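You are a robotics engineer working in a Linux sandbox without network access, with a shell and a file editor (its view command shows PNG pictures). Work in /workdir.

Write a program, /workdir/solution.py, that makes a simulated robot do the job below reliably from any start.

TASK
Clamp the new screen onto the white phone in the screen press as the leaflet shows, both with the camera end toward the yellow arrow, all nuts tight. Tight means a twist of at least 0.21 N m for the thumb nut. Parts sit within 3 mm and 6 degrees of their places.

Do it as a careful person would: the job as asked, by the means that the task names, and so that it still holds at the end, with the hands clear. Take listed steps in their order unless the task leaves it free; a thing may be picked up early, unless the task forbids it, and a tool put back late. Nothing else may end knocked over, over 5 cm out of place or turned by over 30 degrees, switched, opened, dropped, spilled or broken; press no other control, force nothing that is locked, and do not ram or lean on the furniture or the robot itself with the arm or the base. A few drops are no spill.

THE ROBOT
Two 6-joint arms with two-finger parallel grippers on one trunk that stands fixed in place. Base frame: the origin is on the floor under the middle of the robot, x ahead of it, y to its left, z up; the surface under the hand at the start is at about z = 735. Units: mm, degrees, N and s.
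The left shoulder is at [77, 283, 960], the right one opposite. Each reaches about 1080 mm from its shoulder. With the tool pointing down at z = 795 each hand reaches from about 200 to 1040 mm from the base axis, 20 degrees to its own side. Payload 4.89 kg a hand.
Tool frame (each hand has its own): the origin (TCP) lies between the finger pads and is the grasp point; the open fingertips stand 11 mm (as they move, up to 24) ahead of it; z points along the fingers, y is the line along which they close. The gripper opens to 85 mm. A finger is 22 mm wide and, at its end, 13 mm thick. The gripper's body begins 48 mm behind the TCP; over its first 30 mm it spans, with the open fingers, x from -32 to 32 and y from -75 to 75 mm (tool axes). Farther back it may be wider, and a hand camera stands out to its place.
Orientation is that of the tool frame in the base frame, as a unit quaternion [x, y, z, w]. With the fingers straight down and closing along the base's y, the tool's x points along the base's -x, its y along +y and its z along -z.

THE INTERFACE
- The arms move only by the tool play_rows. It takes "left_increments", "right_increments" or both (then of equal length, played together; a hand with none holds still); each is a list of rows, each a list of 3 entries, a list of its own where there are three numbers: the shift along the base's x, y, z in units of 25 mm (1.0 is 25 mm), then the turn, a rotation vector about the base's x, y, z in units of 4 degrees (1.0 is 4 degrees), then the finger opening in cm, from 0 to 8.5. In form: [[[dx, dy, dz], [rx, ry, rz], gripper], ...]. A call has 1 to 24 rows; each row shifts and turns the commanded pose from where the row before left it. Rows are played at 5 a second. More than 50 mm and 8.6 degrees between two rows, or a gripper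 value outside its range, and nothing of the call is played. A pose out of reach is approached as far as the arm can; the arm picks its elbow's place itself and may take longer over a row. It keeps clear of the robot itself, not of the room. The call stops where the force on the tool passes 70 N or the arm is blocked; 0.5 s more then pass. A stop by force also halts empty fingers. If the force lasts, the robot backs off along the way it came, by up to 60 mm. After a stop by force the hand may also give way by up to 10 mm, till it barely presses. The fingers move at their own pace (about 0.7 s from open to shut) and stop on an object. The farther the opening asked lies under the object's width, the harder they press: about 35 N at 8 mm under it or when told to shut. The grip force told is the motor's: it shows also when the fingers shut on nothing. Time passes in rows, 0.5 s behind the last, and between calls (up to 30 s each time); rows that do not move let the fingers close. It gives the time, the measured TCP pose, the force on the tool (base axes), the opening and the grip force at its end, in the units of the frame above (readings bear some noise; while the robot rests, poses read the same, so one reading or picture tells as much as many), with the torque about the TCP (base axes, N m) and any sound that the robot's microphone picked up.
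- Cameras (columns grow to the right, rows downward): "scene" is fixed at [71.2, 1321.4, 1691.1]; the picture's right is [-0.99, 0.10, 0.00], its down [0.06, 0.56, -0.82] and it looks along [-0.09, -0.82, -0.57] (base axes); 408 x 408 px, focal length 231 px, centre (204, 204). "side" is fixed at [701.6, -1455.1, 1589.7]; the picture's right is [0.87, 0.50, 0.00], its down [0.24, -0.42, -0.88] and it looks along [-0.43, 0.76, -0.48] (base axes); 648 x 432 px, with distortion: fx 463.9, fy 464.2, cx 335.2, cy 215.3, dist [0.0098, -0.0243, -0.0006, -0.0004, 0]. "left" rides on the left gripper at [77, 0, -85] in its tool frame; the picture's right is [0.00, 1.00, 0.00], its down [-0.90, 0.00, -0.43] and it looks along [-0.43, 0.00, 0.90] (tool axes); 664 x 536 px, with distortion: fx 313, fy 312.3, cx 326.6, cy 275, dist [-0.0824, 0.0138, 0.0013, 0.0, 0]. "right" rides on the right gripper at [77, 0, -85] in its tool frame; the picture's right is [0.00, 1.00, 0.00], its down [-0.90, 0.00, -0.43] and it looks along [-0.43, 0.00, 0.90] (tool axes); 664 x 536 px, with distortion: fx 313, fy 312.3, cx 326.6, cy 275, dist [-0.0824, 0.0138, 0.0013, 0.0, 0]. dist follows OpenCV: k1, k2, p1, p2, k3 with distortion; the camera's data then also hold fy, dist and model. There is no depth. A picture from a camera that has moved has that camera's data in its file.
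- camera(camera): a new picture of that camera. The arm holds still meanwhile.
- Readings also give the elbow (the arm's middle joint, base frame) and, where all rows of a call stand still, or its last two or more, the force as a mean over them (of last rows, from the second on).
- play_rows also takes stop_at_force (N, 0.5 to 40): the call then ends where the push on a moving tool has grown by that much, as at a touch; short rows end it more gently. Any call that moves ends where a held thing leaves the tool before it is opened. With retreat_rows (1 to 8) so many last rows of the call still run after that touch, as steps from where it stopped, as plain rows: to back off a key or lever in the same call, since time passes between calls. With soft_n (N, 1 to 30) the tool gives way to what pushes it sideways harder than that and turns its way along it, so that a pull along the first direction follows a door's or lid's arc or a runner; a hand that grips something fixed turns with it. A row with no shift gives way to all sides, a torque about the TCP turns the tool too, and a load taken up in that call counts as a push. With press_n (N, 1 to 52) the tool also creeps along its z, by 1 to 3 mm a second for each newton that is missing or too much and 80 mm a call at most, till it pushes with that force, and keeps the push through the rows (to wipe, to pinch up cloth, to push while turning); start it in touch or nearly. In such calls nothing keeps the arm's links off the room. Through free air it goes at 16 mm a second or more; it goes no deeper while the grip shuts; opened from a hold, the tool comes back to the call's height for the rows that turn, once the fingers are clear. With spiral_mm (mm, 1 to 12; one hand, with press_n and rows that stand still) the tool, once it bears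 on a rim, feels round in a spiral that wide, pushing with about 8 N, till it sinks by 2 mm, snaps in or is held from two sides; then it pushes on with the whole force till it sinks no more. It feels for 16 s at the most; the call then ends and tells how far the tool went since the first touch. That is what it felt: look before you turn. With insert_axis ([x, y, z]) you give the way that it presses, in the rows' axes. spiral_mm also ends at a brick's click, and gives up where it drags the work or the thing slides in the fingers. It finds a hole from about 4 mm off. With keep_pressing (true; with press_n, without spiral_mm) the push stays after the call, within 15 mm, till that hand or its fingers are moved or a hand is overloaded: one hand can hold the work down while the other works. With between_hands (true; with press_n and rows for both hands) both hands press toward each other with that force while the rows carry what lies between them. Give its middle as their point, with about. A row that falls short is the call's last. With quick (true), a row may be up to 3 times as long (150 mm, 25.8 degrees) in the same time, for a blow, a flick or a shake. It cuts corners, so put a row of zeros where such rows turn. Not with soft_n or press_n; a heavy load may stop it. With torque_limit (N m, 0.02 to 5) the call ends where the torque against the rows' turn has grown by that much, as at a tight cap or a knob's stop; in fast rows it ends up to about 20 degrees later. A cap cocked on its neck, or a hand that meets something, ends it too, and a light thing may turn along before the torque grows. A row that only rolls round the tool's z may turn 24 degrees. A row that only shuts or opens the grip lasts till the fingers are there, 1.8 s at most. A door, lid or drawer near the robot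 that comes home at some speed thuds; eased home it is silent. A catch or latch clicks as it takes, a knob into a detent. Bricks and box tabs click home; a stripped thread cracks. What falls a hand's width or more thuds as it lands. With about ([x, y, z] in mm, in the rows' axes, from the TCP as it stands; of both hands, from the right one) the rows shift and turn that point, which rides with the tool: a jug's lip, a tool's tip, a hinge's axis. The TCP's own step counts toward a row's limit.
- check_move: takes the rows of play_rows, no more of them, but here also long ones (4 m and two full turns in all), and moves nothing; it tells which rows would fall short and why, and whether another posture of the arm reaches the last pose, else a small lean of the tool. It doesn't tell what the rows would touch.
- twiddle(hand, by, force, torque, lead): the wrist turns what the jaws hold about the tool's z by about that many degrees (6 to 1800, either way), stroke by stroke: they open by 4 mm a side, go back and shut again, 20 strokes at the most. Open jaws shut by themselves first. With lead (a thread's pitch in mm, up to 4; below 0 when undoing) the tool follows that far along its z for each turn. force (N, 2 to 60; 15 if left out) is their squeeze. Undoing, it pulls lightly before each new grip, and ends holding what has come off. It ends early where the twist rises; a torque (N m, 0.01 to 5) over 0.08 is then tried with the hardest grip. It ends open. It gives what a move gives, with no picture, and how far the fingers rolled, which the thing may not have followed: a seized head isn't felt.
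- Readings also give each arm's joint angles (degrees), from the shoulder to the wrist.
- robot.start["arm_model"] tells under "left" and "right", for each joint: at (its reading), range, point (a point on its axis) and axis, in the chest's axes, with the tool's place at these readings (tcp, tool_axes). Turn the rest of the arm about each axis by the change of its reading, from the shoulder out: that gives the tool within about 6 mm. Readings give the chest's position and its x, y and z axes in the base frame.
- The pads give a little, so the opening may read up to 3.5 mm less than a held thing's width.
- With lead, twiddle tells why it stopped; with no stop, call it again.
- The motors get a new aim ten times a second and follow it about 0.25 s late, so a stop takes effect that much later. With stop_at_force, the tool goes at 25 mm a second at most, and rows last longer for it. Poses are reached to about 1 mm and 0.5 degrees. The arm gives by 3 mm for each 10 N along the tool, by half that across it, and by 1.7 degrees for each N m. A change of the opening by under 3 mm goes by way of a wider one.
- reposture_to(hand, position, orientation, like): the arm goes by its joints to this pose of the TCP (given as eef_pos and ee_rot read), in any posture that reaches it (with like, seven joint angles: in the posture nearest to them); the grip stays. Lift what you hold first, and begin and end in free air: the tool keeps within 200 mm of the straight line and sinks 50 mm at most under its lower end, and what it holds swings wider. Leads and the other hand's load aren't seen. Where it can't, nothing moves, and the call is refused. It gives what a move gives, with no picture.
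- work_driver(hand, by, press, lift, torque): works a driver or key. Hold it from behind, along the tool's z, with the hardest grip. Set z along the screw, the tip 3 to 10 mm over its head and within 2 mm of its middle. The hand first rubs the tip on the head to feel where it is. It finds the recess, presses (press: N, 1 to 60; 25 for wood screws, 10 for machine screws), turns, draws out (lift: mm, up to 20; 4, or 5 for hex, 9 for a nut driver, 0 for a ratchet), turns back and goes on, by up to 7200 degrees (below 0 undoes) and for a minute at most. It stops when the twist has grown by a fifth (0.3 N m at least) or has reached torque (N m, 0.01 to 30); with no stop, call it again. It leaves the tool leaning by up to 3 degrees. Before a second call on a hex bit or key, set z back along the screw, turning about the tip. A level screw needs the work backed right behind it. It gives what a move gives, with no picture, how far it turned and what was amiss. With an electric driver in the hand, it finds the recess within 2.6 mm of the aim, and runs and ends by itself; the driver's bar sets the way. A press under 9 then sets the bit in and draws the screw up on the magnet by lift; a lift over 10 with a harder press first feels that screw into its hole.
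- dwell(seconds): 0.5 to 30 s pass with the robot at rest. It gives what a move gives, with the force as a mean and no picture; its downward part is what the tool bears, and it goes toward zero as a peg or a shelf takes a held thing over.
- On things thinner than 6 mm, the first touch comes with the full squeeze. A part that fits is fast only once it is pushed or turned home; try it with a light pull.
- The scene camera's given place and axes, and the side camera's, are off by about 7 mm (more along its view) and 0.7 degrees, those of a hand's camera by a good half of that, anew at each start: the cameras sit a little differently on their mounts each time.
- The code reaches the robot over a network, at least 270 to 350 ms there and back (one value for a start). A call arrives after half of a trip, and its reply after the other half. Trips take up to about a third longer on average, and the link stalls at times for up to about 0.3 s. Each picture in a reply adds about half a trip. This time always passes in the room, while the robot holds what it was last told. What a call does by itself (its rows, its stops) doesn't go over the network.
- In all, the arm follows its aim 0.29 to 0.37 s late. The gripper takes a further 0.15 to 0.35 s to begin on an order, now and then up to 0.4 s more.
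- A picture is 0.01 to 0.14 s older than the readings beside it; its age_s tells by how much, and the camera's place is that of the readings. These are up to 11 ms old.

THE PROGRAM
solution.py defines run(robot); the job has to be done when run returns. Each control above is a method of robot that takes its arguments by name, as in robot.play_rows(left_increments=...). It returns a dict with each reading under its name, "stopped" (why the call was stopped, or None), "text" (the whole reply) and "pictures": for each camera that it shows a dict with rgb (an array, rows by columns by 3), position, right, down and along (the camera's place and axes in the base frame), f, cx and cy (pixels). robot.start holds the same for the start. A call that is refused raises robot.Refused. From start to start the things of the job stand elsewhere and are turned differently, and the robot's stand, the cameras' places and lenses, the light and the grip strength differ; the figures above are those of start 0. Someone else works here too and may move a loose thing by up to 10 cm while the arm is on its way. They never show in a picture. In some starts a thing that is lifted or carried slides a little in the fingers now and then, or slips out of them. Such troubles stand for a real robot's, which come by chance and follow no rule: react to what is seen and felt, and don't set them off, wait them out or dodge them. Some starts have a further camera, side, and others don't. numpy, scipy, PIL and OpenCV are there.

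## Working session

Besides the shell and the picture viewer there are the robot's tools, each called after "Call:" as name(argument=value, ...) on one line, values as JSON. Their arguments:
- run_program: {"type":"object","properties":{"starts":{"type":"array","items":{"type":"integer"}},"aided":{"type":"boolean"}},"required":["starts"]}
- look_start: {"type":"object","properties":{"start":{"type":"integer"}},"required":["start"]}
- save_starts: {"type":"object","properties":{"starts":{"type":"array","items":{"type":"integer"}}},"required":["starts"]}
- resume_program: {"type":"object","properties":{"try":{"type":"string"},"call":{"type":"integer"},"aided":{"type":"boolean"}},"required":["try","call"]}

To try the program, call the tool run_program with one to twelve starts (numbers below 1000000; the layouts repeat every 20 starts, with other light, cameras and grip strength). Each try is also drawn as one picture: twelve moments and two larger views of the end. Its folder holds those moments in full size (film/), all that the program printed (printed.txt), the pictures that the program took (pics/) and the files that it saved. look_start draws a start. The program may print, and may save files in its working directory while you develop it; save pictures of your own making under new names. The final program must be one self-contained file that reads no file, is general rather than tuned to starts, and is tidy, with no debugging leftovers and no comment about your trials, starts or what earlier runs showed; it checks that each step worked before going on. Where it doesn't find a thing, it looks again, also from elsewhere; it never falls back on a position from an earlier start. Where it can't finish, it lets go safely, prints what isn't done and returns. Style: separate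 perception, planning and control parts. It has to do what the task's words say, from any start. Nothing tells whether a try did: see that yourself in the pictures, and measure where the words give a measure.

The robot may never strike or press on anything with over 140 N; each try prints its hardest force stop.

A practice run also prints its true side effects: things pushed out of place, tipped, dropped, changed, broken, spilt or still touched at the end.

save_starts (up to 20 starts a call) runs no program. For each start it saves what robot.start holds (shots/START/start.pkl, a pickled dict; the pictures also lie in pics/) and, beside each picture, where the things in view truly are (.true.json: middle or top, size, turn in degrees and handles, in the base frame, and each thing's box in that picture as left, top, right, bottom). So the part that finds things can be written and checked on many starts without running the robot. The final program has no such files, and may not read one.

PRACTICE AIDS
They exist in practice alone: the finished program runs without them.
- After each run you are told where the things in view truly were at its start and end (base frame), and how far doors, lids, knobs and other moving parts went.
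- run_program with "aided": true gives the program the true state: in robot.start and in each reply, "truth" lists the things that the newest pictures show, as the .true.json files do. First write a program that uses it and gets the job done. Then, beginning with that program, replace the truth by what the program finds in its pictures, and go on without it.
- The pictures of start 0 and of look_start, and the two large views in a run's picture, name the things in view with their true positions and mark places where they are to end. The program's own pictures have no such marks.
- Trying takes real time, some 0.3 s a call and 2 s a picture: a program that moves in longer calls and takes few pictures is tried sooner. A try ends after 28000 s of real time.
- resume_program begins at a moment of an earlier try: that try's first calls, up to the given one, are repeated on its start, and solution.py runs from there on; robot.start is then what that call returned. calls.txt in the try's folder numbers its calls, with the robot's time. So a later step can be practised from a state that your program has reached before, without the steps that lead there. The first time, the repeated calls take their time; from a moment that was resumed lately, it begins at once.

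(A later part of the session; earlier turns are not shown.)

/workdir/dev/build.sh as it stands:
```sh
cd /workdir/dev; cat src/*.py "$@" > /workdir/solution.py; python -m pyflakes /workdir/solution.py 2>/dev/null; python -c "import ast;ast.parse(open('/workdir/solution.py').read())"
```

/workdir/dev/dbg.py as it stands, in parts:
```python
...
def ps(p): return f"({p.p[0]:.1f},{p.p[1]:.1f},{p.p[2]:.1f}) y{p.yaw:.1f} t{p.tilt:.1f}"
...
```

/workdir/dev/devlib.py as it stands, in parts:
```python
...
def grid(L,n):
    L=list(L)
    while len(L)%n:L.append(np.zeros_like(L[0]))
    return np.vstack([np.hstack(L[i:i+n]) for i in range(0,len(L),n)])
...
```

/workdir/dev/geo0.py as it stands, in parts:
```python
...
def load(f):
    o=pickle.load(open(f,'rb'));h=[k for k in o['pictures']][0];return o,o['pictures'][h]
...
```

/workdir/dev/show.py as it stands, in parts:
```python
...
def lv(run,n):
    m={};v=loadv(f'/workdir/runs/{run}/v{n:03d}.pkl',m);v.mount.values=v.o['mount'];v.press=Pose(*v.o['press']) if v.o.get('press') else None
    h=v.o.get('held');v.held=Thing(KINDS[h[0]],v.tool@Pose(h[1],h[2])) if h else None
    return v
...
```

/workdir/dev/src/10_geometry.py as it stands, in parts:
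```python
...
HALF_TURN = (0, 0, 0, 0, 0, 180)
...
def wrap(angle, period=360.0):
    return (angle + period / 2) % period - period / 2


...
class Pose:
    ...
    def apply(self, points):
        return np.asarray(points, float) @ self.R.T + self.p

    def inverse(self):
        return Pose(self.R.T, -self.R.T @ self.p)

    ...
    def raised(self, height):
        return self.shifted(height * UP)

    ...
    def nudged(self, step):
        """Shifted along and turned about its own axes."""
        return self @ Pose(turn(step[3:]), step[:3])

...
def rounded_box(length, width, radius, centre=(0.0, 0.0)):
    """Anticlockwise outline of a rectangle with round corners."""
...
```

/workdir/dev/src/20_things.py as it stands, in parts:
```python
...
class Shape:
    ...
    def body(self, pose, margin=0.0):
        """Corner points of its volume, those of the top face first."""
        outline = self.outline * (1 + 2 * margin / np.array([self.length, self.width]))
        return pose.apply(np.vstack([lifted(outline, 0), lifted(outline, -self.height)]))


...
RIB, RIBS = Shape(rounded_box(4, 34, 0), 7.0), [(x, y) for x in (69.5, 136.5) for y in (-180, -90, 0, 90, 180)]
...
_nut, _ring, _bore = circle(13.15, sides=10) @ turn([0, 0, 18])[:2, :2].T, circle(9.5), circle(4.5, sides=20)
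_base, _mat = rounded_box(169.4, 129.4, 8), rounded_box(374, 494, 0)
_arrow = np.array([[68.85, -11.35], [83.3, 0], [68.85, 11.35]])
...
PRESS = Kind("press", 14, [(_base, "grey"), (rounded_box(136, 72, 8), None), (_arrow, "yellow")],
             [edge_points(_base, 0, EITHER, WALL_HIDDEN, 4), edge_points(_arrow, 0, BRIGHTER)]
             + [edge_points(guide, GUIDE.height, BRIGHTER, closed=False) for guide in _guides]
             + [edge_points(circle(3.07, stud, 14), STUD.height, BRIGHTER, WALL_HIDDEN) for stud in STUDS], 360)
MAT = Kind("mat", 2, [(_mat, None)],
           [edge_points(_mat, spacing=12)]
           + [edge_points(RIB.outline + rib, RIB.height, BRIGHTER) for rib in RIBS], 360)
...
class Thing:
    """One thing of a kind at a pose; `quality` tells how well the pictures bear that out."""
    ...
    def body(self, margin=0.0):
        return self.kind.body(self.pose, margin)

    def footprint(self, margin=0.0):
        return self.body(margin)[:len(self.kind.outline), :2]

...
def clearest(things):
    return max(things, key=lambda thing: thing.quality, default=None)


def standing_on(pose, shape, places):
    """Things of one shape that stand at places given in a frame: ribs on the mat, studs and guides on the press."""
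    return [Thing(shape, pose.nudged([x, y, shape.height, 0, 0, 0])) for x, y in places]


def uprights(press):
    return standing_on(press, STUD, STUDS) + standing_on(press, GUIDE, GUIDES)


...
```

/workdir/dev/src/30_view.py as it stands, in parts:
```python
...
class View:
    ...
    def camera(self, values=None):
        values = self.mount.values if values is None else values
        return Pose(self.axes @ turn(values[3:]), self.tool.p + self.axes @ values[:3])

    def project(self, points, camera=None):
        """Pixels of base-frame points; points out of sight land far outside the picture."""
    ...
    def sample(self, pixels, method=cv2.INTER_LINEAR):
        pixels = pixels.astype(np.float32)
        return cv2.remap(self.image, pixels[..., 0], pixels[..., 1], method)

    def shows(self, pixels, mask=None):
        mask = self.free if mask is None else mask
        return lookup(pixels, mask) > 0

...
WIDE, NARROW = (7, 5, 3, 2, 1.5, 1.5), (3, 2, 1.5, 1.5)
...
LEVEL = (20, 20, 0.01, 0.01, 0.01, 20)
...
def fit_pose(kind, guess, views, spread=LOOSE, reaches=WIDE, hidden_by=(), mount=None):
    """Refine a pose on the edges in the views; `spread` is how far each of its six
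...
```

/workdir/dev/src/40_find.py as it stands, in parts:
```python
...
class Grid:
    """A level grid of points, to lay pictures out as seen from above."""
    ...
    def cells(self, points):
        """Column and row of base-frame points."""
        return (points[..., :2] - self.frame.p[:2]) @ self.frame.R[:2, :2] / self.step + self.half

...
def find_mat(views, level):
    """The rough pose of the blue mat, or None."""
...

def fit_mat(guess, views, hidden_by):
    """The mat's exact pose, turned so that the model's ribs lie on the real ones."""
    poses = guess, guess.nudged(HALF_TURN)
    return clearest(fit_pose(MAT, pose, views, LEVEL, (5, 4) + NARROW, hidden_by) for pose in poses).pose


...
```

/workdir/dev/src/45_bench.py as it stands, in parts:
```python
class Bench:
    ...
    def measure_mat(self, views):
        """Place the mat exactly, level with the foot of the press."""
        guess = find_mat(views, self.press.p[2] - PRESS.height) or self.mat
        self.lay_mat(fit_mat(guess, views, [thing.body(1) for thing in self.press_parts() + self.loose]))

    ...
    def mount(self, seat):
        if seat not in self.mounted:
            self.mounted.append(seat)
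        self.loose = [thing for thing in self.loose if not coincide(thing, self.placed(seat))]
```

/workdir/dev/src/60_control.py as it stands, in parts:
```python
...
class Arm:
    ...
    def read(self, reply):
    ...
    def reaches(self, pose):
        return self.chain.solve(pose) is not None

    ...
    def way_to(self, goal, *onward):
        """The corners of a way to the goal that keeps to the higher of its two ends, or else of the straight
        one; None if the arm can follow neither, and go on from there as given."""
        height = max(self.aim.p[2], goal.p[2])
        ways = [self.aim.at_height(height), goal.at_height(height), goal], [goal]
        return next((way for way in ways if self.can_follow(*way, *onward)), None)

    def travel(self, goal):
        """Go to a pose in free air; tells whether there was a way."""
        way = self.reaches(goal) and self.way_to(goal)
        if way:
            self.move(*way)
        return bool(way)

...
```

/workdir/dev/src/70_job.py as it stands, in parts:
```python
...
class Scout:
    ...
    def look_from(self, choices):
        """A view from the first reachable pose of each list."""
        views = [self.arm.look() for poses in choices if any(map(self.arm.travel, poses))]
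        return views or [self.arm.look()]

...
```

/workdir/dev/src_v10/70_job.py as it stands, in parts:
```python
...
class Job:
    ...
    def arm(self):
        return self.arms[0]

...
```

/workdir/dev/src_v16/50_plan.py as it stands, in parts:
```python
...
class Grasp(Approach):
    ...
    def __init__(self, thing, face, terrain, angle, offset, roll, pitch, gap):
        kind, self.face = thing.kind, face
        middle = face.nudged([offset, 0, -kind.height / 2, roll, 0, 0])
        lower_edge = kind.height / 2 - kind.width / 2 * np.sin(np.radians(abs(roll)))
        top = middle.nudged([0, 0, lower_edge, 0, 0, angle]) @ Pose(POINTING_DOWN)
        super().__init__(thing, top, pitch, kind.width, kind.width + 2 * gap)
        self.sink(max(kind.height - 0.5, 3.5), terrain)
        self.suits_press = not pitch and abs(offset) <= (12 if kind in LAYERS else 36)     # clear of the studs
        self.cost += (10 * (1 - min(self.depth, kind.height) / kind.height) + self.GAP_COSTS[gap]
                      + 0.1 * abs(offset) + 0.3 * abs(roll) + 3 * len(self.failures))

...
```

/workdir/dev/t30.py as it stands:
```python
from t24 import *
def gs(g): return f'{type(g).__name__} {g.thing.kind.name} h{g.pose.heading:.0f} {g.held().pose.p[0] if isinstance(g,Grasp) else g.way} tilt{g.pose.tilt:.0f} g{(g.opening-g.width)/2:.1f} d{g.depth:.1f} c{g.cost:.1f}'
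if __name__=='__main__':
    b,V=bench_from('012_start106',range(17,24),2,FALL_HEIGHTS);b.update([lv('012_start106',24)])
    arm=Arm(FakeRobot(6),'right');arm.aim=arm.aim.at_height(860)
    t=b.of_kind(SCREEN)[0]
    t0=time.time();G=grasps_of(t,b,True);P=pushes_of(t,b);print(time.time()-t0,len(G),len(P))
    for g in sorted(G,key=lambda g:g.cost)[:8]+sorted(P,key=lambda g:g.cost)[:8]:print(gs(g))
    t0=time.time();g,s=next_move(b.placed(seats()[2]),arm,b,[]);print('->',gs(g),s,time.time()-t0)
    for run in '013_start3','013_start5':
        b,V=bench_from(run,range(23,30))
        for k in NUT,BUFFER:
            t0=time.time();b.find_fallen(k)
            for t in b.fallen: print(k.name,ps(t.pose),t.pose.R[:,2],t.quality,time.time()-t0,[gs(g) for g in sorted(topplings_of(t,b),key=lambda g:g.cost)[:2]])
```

```bash
cd /workdir/dev; cp -r src src_v17; cat t24.py t37.py show.py devlib.py; ls ../runs ../runs/* | head -80
```

```text
from show import *
class FakeRobot:
    def __init__(s,n): s.start=pickle.load(open(f'/workdir/shots/{n%20}/start.pkl','rb'))
    def check_move(s,**k): return {}
def bench_from(run,ns,mounted=0,heights=()):
    V=[lv(run,n) for n in ns]
    if ns[0]==1:
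        w=lv(run,8)
        for v in V:v.mount.values=w.mount.values;v.press=w.press
    b=Bench(find_mat(V[:4],737));b.press=V[-1].press;b.mounted=seats()[:mounted]
    b.measure_press(V);b.measure_mat(V);b.update(V,heights);return b,V
def things(b):
    for t in b.loose: print('  ',t.kind.name,ps(t.pose),f'q{t.quality:.2f}')
def gs(g): return f'{g.thing.kind.name} h{g.pose.heading:.0f} o{g.held().pose.p[0]:.0f} tilt{g.pose.tilt:.0f} r{g.held().pose.tilt:.0f} g{(g.opening-g.thing.kind.width)/2:.1f} d{g.depth:.1f} c{g.cost:.1f}'
if __name__=='__main__':
    b,V=bench_from('012_start111',range(16,23),2)
    v=lv('012_start111',23);b.update([v]);things(b)
    for t in b.loose:
        if t.kind in (PAD,SCREEN):
            print(t.kind.name,[c.kind.name for c in b.covers(t)])
            for g in sorted(grasps_of(t,b),key=lambda g:g.cost)[:6]:print(gs(g))
    print([t.kind.name for t in obstacles_to(SCREEN,b)])
from t30 import *
b,V=bench_from('016_start119',range(1,8))
print(ps(b.mat));v=lv('016_start119',8);b.update([v])
t=b.of_kind(BED)[0];print(ps(t.pose))
ims=[]
for v in v,V[2]:
    c=v.project(t.pose.p[None])[0]
    ims.append(draw(v,[(MAT,b.mat),(BED,t.pose)],k=2,crop=(max(0,int(c[0])-170),max(0,int(c[1])-200),max(0,int(c[0])-170)+340,max(0,int(c[1])-200)+330),mask=False))
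cv2.imwrite('/tmp/a.png',grid(ims,2))
for r in b.ribs():print(ps(r.pose))
for g in sorted(grasps_of(t,b),key=lambda g:g.cost)[:8]:print(gs(g))
from devlib import *
KINDS={k.name:k for k in PARTS}
def lv(run,n):
    m={};v=loadv(f'/workdir/runs/{run}/v{n:03d}.pkl',m);v.mount.values=v.o['mount'];v.press=Pose(*v.o['press']) if v.o.get('press') else None
    h=v.o.get('held');v.held=Thing(KINDS[h[0]],v.tool@Pose(h[1],h[2])) if h else None
    return v
if __name__=='__main__':
    ims=[]
    for a in sys.argv[1:]:
        r,ns=a.split(':');r=glob.glob(f'/workdir/runs/{r.replace("_","_start")}')[0].split('/')[-1]
        for n in ns.split(','):
            im=draw(lv(r,int(n)),mask=False);cv2.putText(im,f'{r} {n}',(5,525),0,.7,(0,255,255),2);ims.append(im)
    im=grid(ims,min(3,len(ims)));k=min(1,1400/im.shape[1]);cv2.imwrite('/tmp/a.png',cv2.resize(im,None,fx=k,fy=k,interpolation=cv2.INTER_AREA))
import glob,pickle,json,sys,time
for _f in sorted(glob.glob('/workdir/dev/src/[1-9]*.py')): exec(compile(open(_f).read(),_f,'exec'))
np.set_printoptions(precision=2,suppress=True,linewidth=170)
def loadv(f,mounts):
    o=pickle.load(open(f,'rb'));h=list(o['pictures'])[0];p=o['pictures'][h]
    tool=Pose(Rotation.from_quat(o[h+'_ee_rot']).as_matrix(),o[h+'_eef_pos'])
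    if h not in mounts: mounts[h]=Mount(p,tool)
    v=View(p,tool,o[h+'_grip_width'],mounts[h]);v.o=o;v.name=f.split('/')[-1];return v
def ps(p): return f"({p.p[0]:.1f},{p.p[1]:.1f},{p.p[2]:.1f}) yaw {p.yaw:.1f} tilt {p.tilt:.1f}"
def draw(v,items=(),k=1,crop=None,mask=True):
    im=np.clip(v.image[:,:,::-1],0,255).astype(np.uint8).copy()
    im=cv2.resize(im,None,fx=k,fy=k,interpolation=cv2.INTER_CUBIC)
    if mask:
        cs,_=cv2.findContours(cv2.resize(v.free,None,fx=k,fy=k,interpolation=cv2.INTER_NEAREST),cv2.RETR_LIST,cv2.CHAIN_APPROX_NONE);cv2.drawContours(im,cs,-1,(255,0,255),1)
    for kind,pose in items:
        for a in v.project(pose.apply(kind.edges[:,:3])): cv2.circle(im,tuple(np.round((a+.5)*k-.5).astype(int)),1,(0,255,0),-1)
    if crop: im=im[int(crop[1]*k):int(crop[3]*k),int(crop[0]*k):int(crop[2]*k)]
    return im
def grid(L,n):
    L=list(L)
    while len(L)%n:L.append(np.zeros_like(L[0]))
    return np.vstack([np.hstack(L[i:i+n]) for i in range(0,len(L),n)])
NAMES={'screen press base':PRESS,'red rubber bed':BED,'white phone body':PHONE,'new screen':SCREEN,'yellow rubber pad':PAD,'pressure plate':PLATE,'cross bar':BAR,'rubber buffer':BUFFER,'thumb nut':NUT}
def truth_pose(t):
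    k=NAMES[t['name']];c=t['centre']
    return k,Pose.level(c[0],c[1],751 if k is PRESS else c[2]+k.height/2,t['yaw']+90)
def loadrun(d,cal=True):
    m={};V=[loadv(f,m) for f in sorted(glob.glob(d+'/v*.pkl'))];T=[]
    for v in V:
        for t in v.o['truth']:
            if t['name'] in NAMES and not any(u['name']==t['name'] and np.linalg.norm(np.subtract(u['centre'],t['centre']))<5 for u in T):T.append(t)
    T=[truth_pose(t) for t in T];press=[p for k,p in T if k is PRESS][0]
    if cal:press=fit_pose(PRESS,press,V[4:7],(20,20,10,.01,.01,10),(14,10)+WIDE,mount=V[0].mount).pose
    return V,T,press
RUNS=sorted(glob.glob('/workdir/runs/00[89]_*'))
../runs:
002_start0
003_start0
004_start0
005_start21
005_start24
005_start26
005_start39
006_start27
007_start23
007_start33
008_start40
008_start41
008_start42
008_start43
008_start44
008_start45
008_start46
008_start47
008_start48
008_start49
009_start50
009_start52
009_start54
009_start56
009_start57
009_start58
009_start59
010_start60
010_start62
010_start64
010_start78
011_start60
012_start100
012_start101
012_start102
012_start103
012_start104
012_start105
012_start106
012_start107
012_start108
012_start109
012_start110
012_start111
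013_start1
013_start2
013_start3
013_start4
013_start5
013_start8
014_start3
015_start12
015_start3
015_start7
016_start112
016_start113
016_start114
016_start115
016_start116
016_start117
016_start118
016_start119
016_start122
016_start126
016_start128
016_start131
017_start0
017_start1
017_start10
017_start11
017_start13
017_start19
017_start3
017_start4
017_start5
017_start6
017_start7
017_start9
```

```bash
cd /workdir; for d in runs/01[2-7]*; do echo -n "$d $(ls $d/v*.pkl 2>/dev/null | wc -l); "; done; echo; ls shots/19 shots/19/pics; python -c "
import json,glob
for f in glob.glob('shots/19/pics/*scene*.true.json'):
    d=json.load(open(f))
    for t in d if isinstance(d,list) else d['things']: print({k:v for k,v in t.items() if k!='box'})
"; df -h /workdir | tail -1; free -m
```

```text
runs/012_start100 80; runs/012_start101 75; runs/012_start102 76; runs/012_start103 104; runs/012_start104 68; runs/012_start105 130; runs/012_start106 64; runs/012_start107 74; runs/012_start108 89; runs/012_start109 82; runs/012_start110 98; runs/012_start111 135; runs/013_start1 0; runs/013_start2 0; runs/013_start3 29; runs/013_start4 29; runs/013_start5 29; runs/013_start8 0; runs/014_start3 74; runs/015_start12 53; runs/015_start3 51; runs/015_start7 27; runs/016_start112 90; runs/016_start113 82; runs/016_start114 75; runs/016_start115 74; runs/016_start116 73; runs/016_start117 79; runs/016_start118 71; runs/016_start119 8; runs/016_start122 79; runs/016_start126 124; runs/016_start128 98; runs/016_start131 116; runs/017_start0 65; runs/017_start1 15; runs/017_start10 29; runs/017_start11 32; runs/017_start13 4; runs/017_start19 4; runs/017_start3 43; runs/017_start4 43; runs/017_start5 54; runs/017_start6 19; runs/017_start7 82; runs/017_start9 70; 
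shots/19:
pics
start.pkl

shots/19/pics:
000_left.json
000_left.png
000_left.true.json
000_right.json
000_right.png
000_right.true.json
000_scene.json
000_scene.png
000_scene.true.json
000_side.json
000_side.png
000_side.true.json
{'name': 'screen press base', 'centre': [627.0, 0.0, 774.0], 'size': [130.0, 170.0, 75.0], 'yaw': -90.0, 'tilt': 0, 'foot_top_z': [737.0, 812.0]}
{'name': 'red rubber bed', 'centre': [781.0, 150.0, 745.0], 'size': [58.0, 124.0, 5.0], 'yaw': -102.0, 'tilt': 11, 'foot_top_z': [737.0, 753.0]}
{'name': 'white phone body', 'centre': [757.0, 8.0, 749.0], 'size': [58.0, 124.0, 6.0], 'yaw': 179.0, 'tilt': 0, 'foot_top_z': [746.0, 752.0]}
{'name': 'new screen', 'centre': [805.0, 11.0, 745.0], 'size': [58.0, 124.0, 2.0], 'yaw': -90.0, 'tilt': 0, 'foot_top_z': [744.0, 746.0]}
{'name': 'yellow rubber pad', 'centre': [830.0, -59.0, 748.0], 'size': [58.0, 124.0, 5.0], 'yaw': 1.0, 'tilt': 1, 'foot_top_z': [744.0, 751.0]}
{'name': 'pressure plate', 'centre': [798.0, -177.0, 749.0], 'size': [58.0, 124.0, 10.0], 'yaw': -90.0, 'tilt': 0, 'foot_top_z': [744.0, 754.0]}
{'name': 'cross bar', 'centre': [634.0, 227.0, 741.0], 'size': [20.0, 114.0, 8.0], 'yaw': -69.0, 'tilt': 0, 'foot_top_z': [737.0, 745.0]}
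{'name': 'cross bar', 'centre': [625.0, 163.0, 741.0], 'size': [20.0, 114.0, 8.0], 'yaw': -90.0, 'tilt': 0, 'foot_top_z': [737.0, 745.0]}
{'name': 'rubber buffer', 'centre': [557.0, 121.0, 743.0], 'size': [19.0, 19.0, 12.0], 'yaw': -151.0, 'tilt': 0, 'foot_top_z': [737.0, 749.0]}
{'name': 'rubber buffer', 'centre': [602.0, 99.0, 743.0], 'size': [19.0, 19.0, 12.0], 'yaw': -93.0, 'tilt': 0, 'foot_top_z': [737.0, 749.0]}
{'name': 'rubber buffer', 'centre': [503.0, -67.0, 742.0], 'size': [19.0, 19.0, 12.0], 'yaw': -70.0, 'tilt': 9, 'foot_top_z': [734.0, 750.0]}
{'name': 'rubber buffer', 'centre': [509.0, 149.0, 743.0], 'size': [19.0, 19.0, 12.0], 'yaw': -60.0, 'tilt': 10, 'foot_top_z': [734.0, 751.0]}
{'name': 'thumb nut', 'centre': [581.0, -172.0, 744.0], 'size': [28.0, 28.0, 14.0], 'yaw': -36.0, 'tilt': 0, 'foot_top_z': [737.0, 751.0]}
{'name': 'thumb nut', 'centre': [679.0, -180.0, 744.0], 'size': [28.0, 28.0, 14.0], 'yaw': 90.0, 'tilt': 0, 'foot_top_z': [737.0, 751.0]}
{'name': 'thumb nut', 'centre': [644.0, -135.0, 744.0], 'size': [28.0, 28.0, 14.0], 'yaw': -88.0, 'tilt': 0, 'foot_top_z': [737.0, 751.0]}
{'name': 'thumb nut', 'centre': [534.0, -233.0, 744.0], 'size': [28.0, 28.0, 14.0], 'yaw': -71.0, 'tilt': 0, 'foot_top_z': [737.0, 751.0]}
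/dev/vda        252G  5.1G   77G   7% /
               total        used        free      shared  buff/cache   available
Mem:            3987         353        3016          13         851        3633
Swap:              0           0           0
```

```bash
cd /workdir/dev; cat > t38.py <<'E'
from t24 import *
runs=sorted(os.path.basename(d) for d in glob.glob('/workdir/runs/01[26]_*')) if 'os' in dir() else None
import os
runs=sorted(os.path.basename(d) for d in glob.glob('/workdir/runs/01[26]_*'))
for run in runs:
    V=[lv(run,n) for n in range(1,8)];w=lv(run,8)
    for v in V:v.mount.values=w.mount.values
    press=w.press;level=press.p[2]-14
    g=find_mat(V,level)
    hid=[t.body(1) for t in [Thing(PRESS,press)]+uprights(press)]
    t0=time.time()
    f=[fit_pose(MAT,p,V,LEVEL,(5,4)+NARROW,hid) for p in (g,g.nudged(HALF_TURN))]
    b=clearest(f)
    print(run,'guess',ps(g),'| fit',ps(b.pose),[round(x.quality,2) for x in f],'d',(g.inverse()@b.pose).p[:2],round(wrap(g.yaw-b.pose.yaw,180),1),'press in mat',(b.pose.inverse()@press).p[:2],round(time.time()-t0,1))
E
python t38.py
```

```text
012_start100 guess (502.0,-0.0,736.7) yaw 0.0 tilt 0.0 | fit (499.3,-2.5,736.7) yaw -180.0 tilt 0.0 [np.float64(0.25), np.float64(0.28)] d [-2.75 -2.52] -0.0 press in mat [ 66.78 -16.99] 0.4
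012_start101 guess (502.0,-100.0,736.5) yaw 0.0 tilt 0.0 | fit (501.9,-99.8,736.5) yaw 0.0 tilt 0.0 [np.float64(0.4), np.float64(0.27)] d [-0.1   0.19] -0.0 press in mat [-82.33  -9.85] 0.5
012_start102 guess (402.0,-0.0,736.7) yaw 0.0 tilt 0.0 | fit (401.9,0.0,736.7) yaw 0.0 tilt 0.0 [np.float64(0.37), np.float64(0.36)] d [-0.05  0.03] -0.0 press in mat [-85.5  -22.82] 0.6
012_start103 guess (452.0,0.0,736.7) yaw 0.0 tilt 0.0 | fit (452.0,-0.3,736.7) yaw -0.0 tilt 0.0 [np.float64(0.37), np.float64(0.25)] d [-0.04 -0.33] 0.0 press in mat [-69.58  18.01] 0.6
012_start104 guess (452.0,-50.0,736.8) yaw 0.0 tilt 0.0 | fit (452.1,-47.7,736.8) yaw 0.0 tilt 0.0 [np.float64(0.49), np.float64(0.28)] d [0.12 2.3 ] -0.0 press in mat [-56.92   9.42] 0.5
012_start105 guess (450.0,-50.0,736.5) yaw 0.0 tilt 0.0 | fit (450.2,-53.1,736.5) yaw 0.6 tilt 0.0 [np.float64(0.34), np.float64(0.27)] d [ 0.19 -3.08] -0.6 press in mat [-73.38   3.81] 0.6
012_start106 guess (404.0,-98.0,737.0) yaw 0.0 tilt 0.0 | fit (402.0,-99.9,737.0) yaw -0.0 tilt 0.0 [np.float64(0.45), np.float64(0.26)] d [-1.98 -1.86] 0.0 press in mat [-33.2   24.64] 0.4
012_start107 guess (452.0,-0.0,736.7) yaw 0.0 tilt 0.0 | fit (449.1,-2.9,736.7) yaw 180.0 tilt 0.0 [np.float64(0.19), np.float64(0.32)] d [-2.87 -2.91] 0.0 press in mat [72.19 -3.02] 0.4
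012_start108 guess (402.0,-0.0,737.4) yaw 0.0 tilt 0.0 | fit (399.4,2.7,737.3) yaw 179.9 tilt 0.0 [np.float64(0.27), np.float64(0.34)] d [-2.61  2.73] 0.1 press in mat [77.3  16.04] 0.4
012_start109 guess (452.0,50.0,736.7) yaw 0.0 tilt 0.0 | fit (449.2,47.4,736.7) yaw 180.0 tilt 0.0 [np.float64(0.21), np.float64(0.34)] d [-2.81 -2.62] 0.0 press in mat [72.18 -2.59] 0.6
012_start110 guess (502.0,-0.0,736.9) yaw 0.0 tilt 0.0 | fit (501.8,0.1,736.9) yaw 0.0 tilt 0.0 [np.float64(0.47), np.float64(0.29)] d [-0.17  0.07] -0.0 press in mat [-89.81  -7.91] 0.6
012_start111 guess (402.0,2.0,736.3) yaw 0.0 tilt 0.0 | fit (401.5,3.1,736.3) yaw -0.0 tilt 0.0 [np.float64(0.41), np.float64(0.31)] d [-0.51  1.06] 0.0 press in mat [-63.2   31.54] 0.6
016_start112 guess (502.0,-0.0,736.9) yaw 0.0 tilt 0.0 | fit (501.9,-0.1,736.9) yaw -0.0 tilt 0.0 [np.float64(0.38), np.float64(0.29)] d [-0.11 -0.05] 0.0 press in mat [-74.8   -0.02] 0.5
016_start113 guess (452.0,-50.0,736.7) yaw 0.0 tilt 0.0 | fit (449.2,-47.1,736.7) yaw 180.0 tilt 0.0 [np.float64(0.21), np.float64(0.27)] d [-2.84  2.94] 0.0 press in mat [59.6  -5.67] 0.6
016_start114 guess (402.0,-0.0,735.9) yaw 0.0 tilt 0.0 | fit (401.8,-0.3,735.9) yaw 0.0 tilt 0.0 [np.float64(0.36), np.float64(0.3)] d [-0.19 -0.27] -0.0 press in mat [-69.52  -9.07] 0.4
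016_start115 guess (402.0,-0.0,736.3) yaw 0.0 tilt 0.0 | fit (399.5,-3.0,736.3) yaw -180.0 tilt 0.0 [np.float64(0.23), np.float64(0.3)] d [-2.48 -2.96] -0.0 press in mat [72.33 -2.95] 0.4
016_start116 guess (452.0,-50.0,736.7) yaw 0.0 tilt 0.0 | fit (449.3,-53.1,736.7) yaw 180.0 tilt 0.0 [np.float64(0.23), np.float64(0.26)] d [-2.75 -3.09] 0.0 press in mat [ 79.39 -15.99] 0.5
016_start117 guess (402.0,-0.0,736.9) yaw 0.0 tilt 0.0 | fit (399.4,-3.0,736.9) yaw 180.0 tilt 0.0 [np.float64(0.21), np.float64(0.3)] d [-2.61 -2.96] 0.0 press in mat [78.25 -5.72] 0.6
016_start118 guess (402.0,50.0,736.9) yaw 0.0 tilt 0.0 | fit (401.8,50.0,736.9) yaw -0.0 tilt 0.0 [np.float64(0.64), np.float64(0.3)] d [-0.21 -0.03] 0.0 press in mat [-77.06   7.71] 0.5
016_start119 guess (700.0,0.0,736.4) yaw 0.0 tilt 0.0 | fit (699.3,-2.7,736.4) yaw 180.0 tilt 0.0 [np.float64(0.27), np.float64(0.28)] d [-0.65 -2.65] 0.0 press in mat [72.39 -2.72] 0.5
016_start122 guess (402.0,-0.0,736.6) yaw 0.0 tilt 0.0 | fit (401.9,0.1,736.6) yaw -0.0 tilt 0.0 [np.float64(0.35), np.float64(0.31)] d [-0.15  0.13] 0.0 press in mat [-85.4  -23.04] 0.5
016_start126 guess (404.0,-100.0,737.1) yaw 0.0 tilt 0.0 | fit (401.9,-99.9,737.1) yaw -0.1 tilt 0.0 [np.float64(0.5), np.float64(0.27)] d [-2.12  0.06] 0.1 press in mat [-33.17  24.57] 0.5
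016_start128 guess (402.0,-0.0,736.8) yaw 0.0 tilt 0.0 | fit (399.5,3.1,736.8) yaw 179.9 tilt 0.0 [np.float64(0.24), np.float64(0.32)] d [-2.55  3.13] 0.1 press in mat [77.23 16.35] 0.5
016_start131 guess (402.0,-0.0,736.8) yaw 0.0 tilt 0.0 | fit (401.8,2.7,736.8) yaw 0.0 tilt 0.0 [np.float64(0.43), np.float64(0.31)] d [-0.2  2.7] -0.0 press in mat [-63.22  31.72] 0.6
```

```bash
cd /workdir/dev; cat > t39.py <<'E'
from t24 import *
def mosaic(run,h=0,size=(440,560),step=0.8,views=range(1,8)):
    V=[lv(run,n) for n in views];w=lv(run,8)
    for v in V:v.mount.values=w.mount.values
    level=w.press.p[2]-14
    g=find_mat(V,level);G=Grid(g.raised(h),size,step)
    acc=np.zeros(G.shape+(3,));W=np.zeros(G.shape)
    for v in V:
        px=v.project(G.points);ray=v.camera().p-G.points;st=ray[...,2]/np.linalg.norm(ray,axis=-1)
        wt=v.shows(px)*st**40;acc+=v.sample(px)*wt[...,None];W+=wt
    im=np.clip(acc/(W[...,None]+1e-30),0,255).astype(np.uint8)[:,:,::-1].copy()
    return im,G,g
if __name__=='__main__':
    ims=[]
    for run in sys.argv[1:]:
        im,G,g=mosaic(run,5)
        for r in standing_on(g,RIB,RIBS)+[Thing(MAT,g)]:
            cv2.polylines(im,[(G.cells(r.footprint() if 0 else r.body()[:4])*16).round().astype(np.int32)],True,(0,255,0),1,shift=4)
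        ims.append(im)
    cv2.imwrite('/tmp/a.png',grid(ims,len(ims)))
E
python t39.py 016_start119 016_start117 016_start118
```

```text
(no output)
```

View /tmp/a.png

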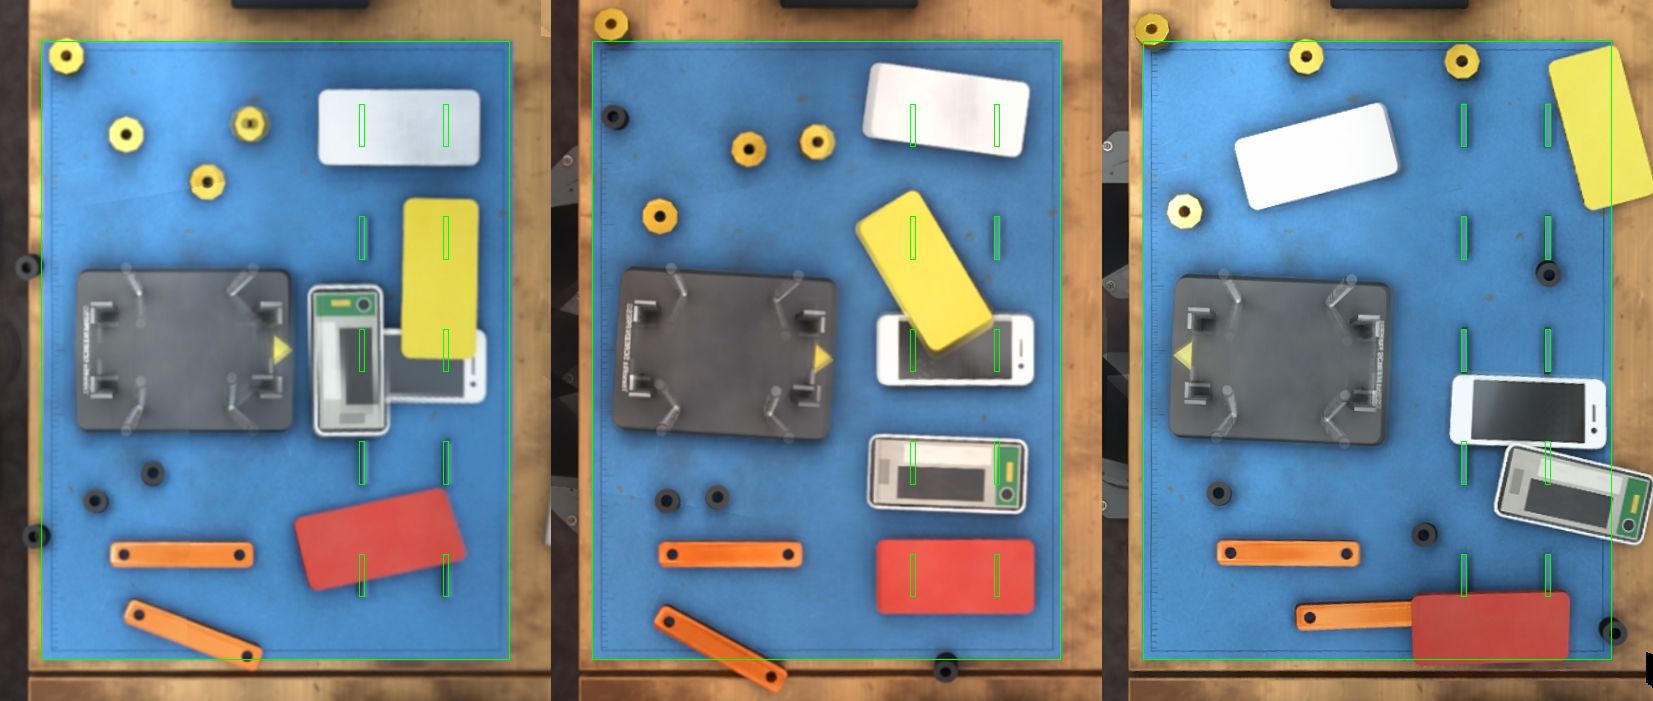

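```bash
cd /workdir/dev; cat > t40.py <<'E'
from t39 import *
import os
runs=sorted(os.path.basename(d) for d in glob.glob('/workdir/runs/01[26]_*'))
for run in runs[::2]:
    im,G,g=mosaic(run,0,step=0.5)
    b=im[:,:,0].astype(float)-im[:,:,2]
    out=[]
    for prof,half in (np.median(b[100:-100],axis=0),G.half[0]),(np.median(b[:,100:-100],axis=1),G.half[1]):
        d=np.diff(prof);n=len(d)
        lo=d[:n//4].argmax();hi=3*n//4+d[3*n//4:].argmin()
        out+=[(hi-lo)*0.5,((hi+lo)/2+0.5-half)*0.5]
    print(run,ps(g),out)
E
python t40.py
```

```text
012_start100 (502.0,-0.0,736.7) yaw 0.0 tilt 0.0 [np.float64(378.5), np.float64(0.0), np.float64(499.0), np.float64(0.25)]
012_start102 (402.0,-0.0,736.7) yaw 0.0 tilt 0.0 [np.float64(379.0), np.float64(-0.25), np.float64(499.5), np.float64(0.0)]
012_start104 (452.0,-50.0,736.8) yaw 0.0 tilt 0.0 [np.float64(379.0), np.float64(0.25), np.float64(499.0), np.float64(-0.25)]
012_start106 (404.0,-98.0,737.0) yaw 0.0 tilt 0.0 [np.float64(379.0), np.float64(-2.25), np.float64(460.5), np.float64(-21.0)]
012_start108 (402.0,-0.0,737.4) yaw 0.0 tilt 0.0 [np.float64(379.0), np.float64(0.25), np.float64(500.0), np.float64(-0.25)]
012_start110 (502.0,-0.0,736.9) yaw 0.0 tilt 0.0 [np.float64(379.0), np.float64(-0.25), np.float64(499.0), np.float64(0.25)]
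016_start112 (502.0,-0.0,736.9) yaw 0.0 tilt 0.0 [np.float64(379.5), np.float64(0.0), np.float64(499.0), np.float64(-0.25)]
016_start114 (402.0,-0.0,735.9) yaw 0.0 tilt 0.0 [np.float64(379.0), np.float64(-0.25), np.float64(498.5), np.float64(0.0)]
016_start116 (452.0,-50.0,736.7) yaw 0.0 tilt 0.0 [np.float64(379.5), np.float64(0.0), np.float64(498.5), np.float64(-0.5)]
016_start118 (402.0,50.0,736.9) yaw 0.0 tilt 0.0 [np.float64(379.0), np.float64(-0.25), np.float64(453.0), np.float64(-23.25)]
016_start122 (402.0,-0.0,736.6) yaw 0.0 tilt 0.0 [np.float64(379.5), np.float64(0.0), np.float64(499.0), np.float64(0.25)]
016_start128 (402.0,-0.0,736.8) yaw 0.0 tilt 0.0 [np.float64(379.0), np.float64(0.25), np.float64(499.0), np.float64(0.25)]
```

```bash
cd /workdir/dev; python - <<'E'
import re
def sub(f,a,b):
    s=open(f).read();assert s.count(a)==1,(f,a,s.count(a));open(f,'w').write(s.replace(a,b))
sub('src/20_things.py','rounded_box(374, 494, 0)','rounded_box(379, 499, 0)')
sub('src/40_find.py','''def fit_mat(guess, views, hidden_by):
    """The mat's exact pose, turned so that the model's ribs lie on the real ones."""
    poses = guess, guess.nudged(HALF_TURN)
    return clearest(fit_pose(MAT, pose, views, LEVEL, (5, 4) + NARROW, hidden_by) for pose in poses).pose
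''','''def fit_mat(guess, press, views, hidden_by):
    """The mat's exact pose, turned so that its ribs are on the half where the press does not stand."""
    if guess.inverse().apply(press.p)[0] > 0:
        guess = guess.nudged(HALF_TURN)
    return fit_pose(MAT, guess, views, LEVEL, (5, 4) + NARROW, hidden_by).pose
''')
sub('src/45_bench.py','fit_mat(guess, views, [','fit_mat(guess, self.press, views, [')
sub('src/60_control.py','way = self.reaches(goal) and self.way_to(goal)','way = self.way_to(goal)')
sub('src/70_job.py','if any(map(self.arm.travel, poses))]','if any(map(self.arm.travel, filter(self.arm.reaches, poses)))]')
E
sed -i 's/f=\[fit_pose(MAT,p,V,LEVEL,(5,4)+NARROW,hid) for p in (g,g.nudged(HALF_TURN))\]/f=[fit_pose(MAT,fit_mat(g,press,V,hid),V,LEVEL,NARROW,hid)]/' t38.py; python t38.py | sed 's/np.float64//g'; awk 'length>120{print FILENAME": "FNR}' src/*.py
```

```text
012_start100 guess (502.0,-0.0,736.7) yaw 0.0 tilt 0.0 | fit (501.8,0.3,736.7) yaw -0.0 tilt 0.0 [(0.51)] d [-0.19  0.32] 0.0 press in mat [-69.35  14.09] 0.5
012_start101 guess (502.0,-100.0,736.5) yaw 0.0 tilt 0.0 | fit (502.0,-99.8,736.5) yaw -0.0 tilt 0.0 [(0.64)] d [-0.04  0.17] 0.0 press in mat [-82.38  -9.85] 0.5
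012_start102 guess (402.0,-0.0,736.7) yaw 0.0 tilt 0.0 | fit (401.9,-0.0,736.7) yaw 0.0 tilt 0.0 [(0.62)] d [-0.09 -0.02] -0.0 press in mat [-85.45 -22.8 ] 0.4
012_start103 guess (452.0,0.0,736.7) yaw 0.0 tilt 0.0 | fit (452.0,-0.0,736.7) yaw -0.0 tilt 0.0 [(0.57)] d [ 0.01 -0.02] 0.0 press in mat [-69.63  17.73] 0.5
012_start104 guess (452.0,-50.0,736.8) yaw 0.0 tilt 0.0 | fit (452.2,-50.1,736.8) yaw 0.0 tilt 0.0 [(0.71)] d [ 0.15 -0.13] -0.0 press in mat [-56.95  11.85] 0.5
012_start105 guess (450.0,-50.0,736.5) yaw 0.0 tilt 0.0 | fit (451.7,-50.1,736.5) yaw 0.0 tilt 0.0 [(0.51)] d [ 1.67 -0.15] -0.0 press in mat [-74.9    0.15] 0.4
012_start106 guess (404.0,-98.0,737.0) yaw 0.0 tilt 0.0 | fit (402.0,-99.7,737.0) yaw -0.0 tilt 0.0 [(0.68)] d [-1.96 -1.7 ] 0.0 press in mat [-33.2  24.5] 0.5
012_start107 guess (452.0,-0.0,736.7) yaw 0.0 tilt 0.0 | fit (451.8,0.1,736.7) yaw -0.0 tilt 0.0 [(0.37)] d [-0.23  0.1 ] 0.0 press in mat [-74.83  -0.01] 0.4
012_start108 guess (402.0,-0.0,737.4) yaw 0.0 tilt 0.0 | fit (402.1,-0.3,737.4) yaw -0.1 tilt 0.0 [(0.47)] d [ 0.08 -0.29] 0.1 press in mat [-80.   -13.01] 0.4
012_start109 guess (452.0,50.0,736.7) yaw 0.0 tilt 0.0 | fit (451.9,50.0,736.7) yaw 0.0 tilt 0.0 [(0.43)] d [-0.08  0.03] -0.0 press in mat [-74.9   -0.02] 0.4
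012_start110 guess (502.0,-0.0,736.9) yaw 0.0 tilt 0.0 | fit (501.9,0.2,736.9) yaw 0.0 tilt 0.0 [(0.72)] d [-0.14  0.24] -0.0 press in mat [-89.84  -8.09] 0.3
012_start111 guess (402.0,2.0,736.3) yaw 0.0 tilt 0.0 | fit (401.5,0.2,736.3) yaw -0.0 tilt 0.0 [(0.63)] d [-0.46 -1.81] 0.0 press in mat [-63.25  34.4 ] 0.3
016_start112 guess (502.0,-0.0,736.9) yaw 0.0 tilt 0.0 | fit (501.9,-0.2,736.9) yaw -0.0 tilt 0.0 [(0.64)] d [-0.08 -0.17] 0.0 press in mat [-74.84   0.09] 0.3
016_start113 guess (452.0,-50.0,736.7) yaw 0.0 tilt 0.0 | fit (451.8,-49.9,736.7) yaw -0.0 tilt 0.0 [(0.42)] d [-0.21  0.1 ] 0.0 press in mat [-62.24   8.51] 0.4
016_start114 guess (402.0,-0.0,735.9) yaw 0.0 tilt 0.0 | fit (401.8,-0.1,735.9) yaw 0.0 tilt 0.0 [(0.61)] d [-0.17 -0.13] -0.0 press in mat [-69.55  -9.21] 0.4
016_start115 guess (402.0,-0.0,736.3) yaw 0.0 tilt 0.0 | fit (402.1,-0.0,736.3) yaw -0.0 tilt 0.0 [(0.48)] d [ 0.09 -0.04] 0.0 press in mat [-74.89   0.01] 0.4
016_start116 guess (452.0,-50.0,736.7) yaw 0.0 tilt 0.0 | fit (451.7,-50.6,736.7) yaw -0.0 tilt 0.0 [(0.44)] d [-0.28 -0.59] 0.0 press in mat [-81.85  13.54] 0.5
016_start117 guess (402.0,-0.0,736.9) yaw 0.0 tilt 0.0 | fit (402.1,-0.4,736.9) yaw -0.0 tilt 0.0 [(0.39)] d [ 0.09 -0.38] 0.0 press in mat [-80.94   3.16] 0.4
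016_start118 guess (402.0,50.0,736.9) yaw 0.0 tilt 0.0 | fit (401.7,50.1,736.9) yaw -0.0 tilt 0.0 [(0.85)] d [-0.25  0.05] 0.0 press in mat [-77.02   7.65] 0.4
016_start119 guess (700.0,0.0,736.4) yaw 0.0 tilt 0.0 | fit (701.8,0.0,736.4) yaw 0.0 tilt 0.0 [(0.54)] d [1.82 0.05] -0.0 press in mat [-74.86   0.06] 0.4
016_start122 guess (402.0,-0.0,736.6) yaw 0.0 tilt 0.0 | fit (401.8,0.1,736.6) yaw -0.0 tilt 0.0 [(0.6)] d [-0.16  0.11] 0.0 press in mat [-85.39 -23.  ] 0.4
016_start126 guess (404.0,-100.0,737.1) yaw 0.0 tilt 0.0 | fit (401.8,-100.0,737.1) yaw -0.0 tilt 0.0 [(0.72)] d [-2.19 -0.01] 0.0 press in mat [-33.1   24.66] 0.5
016_start128 guess (402.0,-0.0,736.8) yaw 0.0 tilt 0.0 | fit (402.1,-0.1,736.8) yaw -0.1 tilt 0.0 [(0.45)] d [ 0.09 -0.09] 0.1 press in mat [-79.87 -13.16] 0.5
016_start131 guess (402.0,-0.0,736.8) yaw 0.0 tilt 0.0 | fit (401.8,-0.1,736.8) yaw -0.0 tilt 0.0 [(0.64)] d [-0.21 -0.13] 0.0 press in mat [-63.22  34.53] 0.4
```

```bash
cd /workdir/dev; sed -i 's/+ 0.3 \* abs(roll) + 3 \* len(self.failures))/+ 0.3 * abs(roll) + 5 * len(self.failures))/' src/50_plan.py; grep -n "5 \* len(self.failures)" src/50_plan.py; bash build.sh dbg.py
```

```text
138:                      + (0.25 + 0.75 * len(self.failures)) * terrain.intrusion(hand))
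160:                      + 0.1 * abs(offset) + 0.3 * abs(roll) + 5 * len(self.failures))
```

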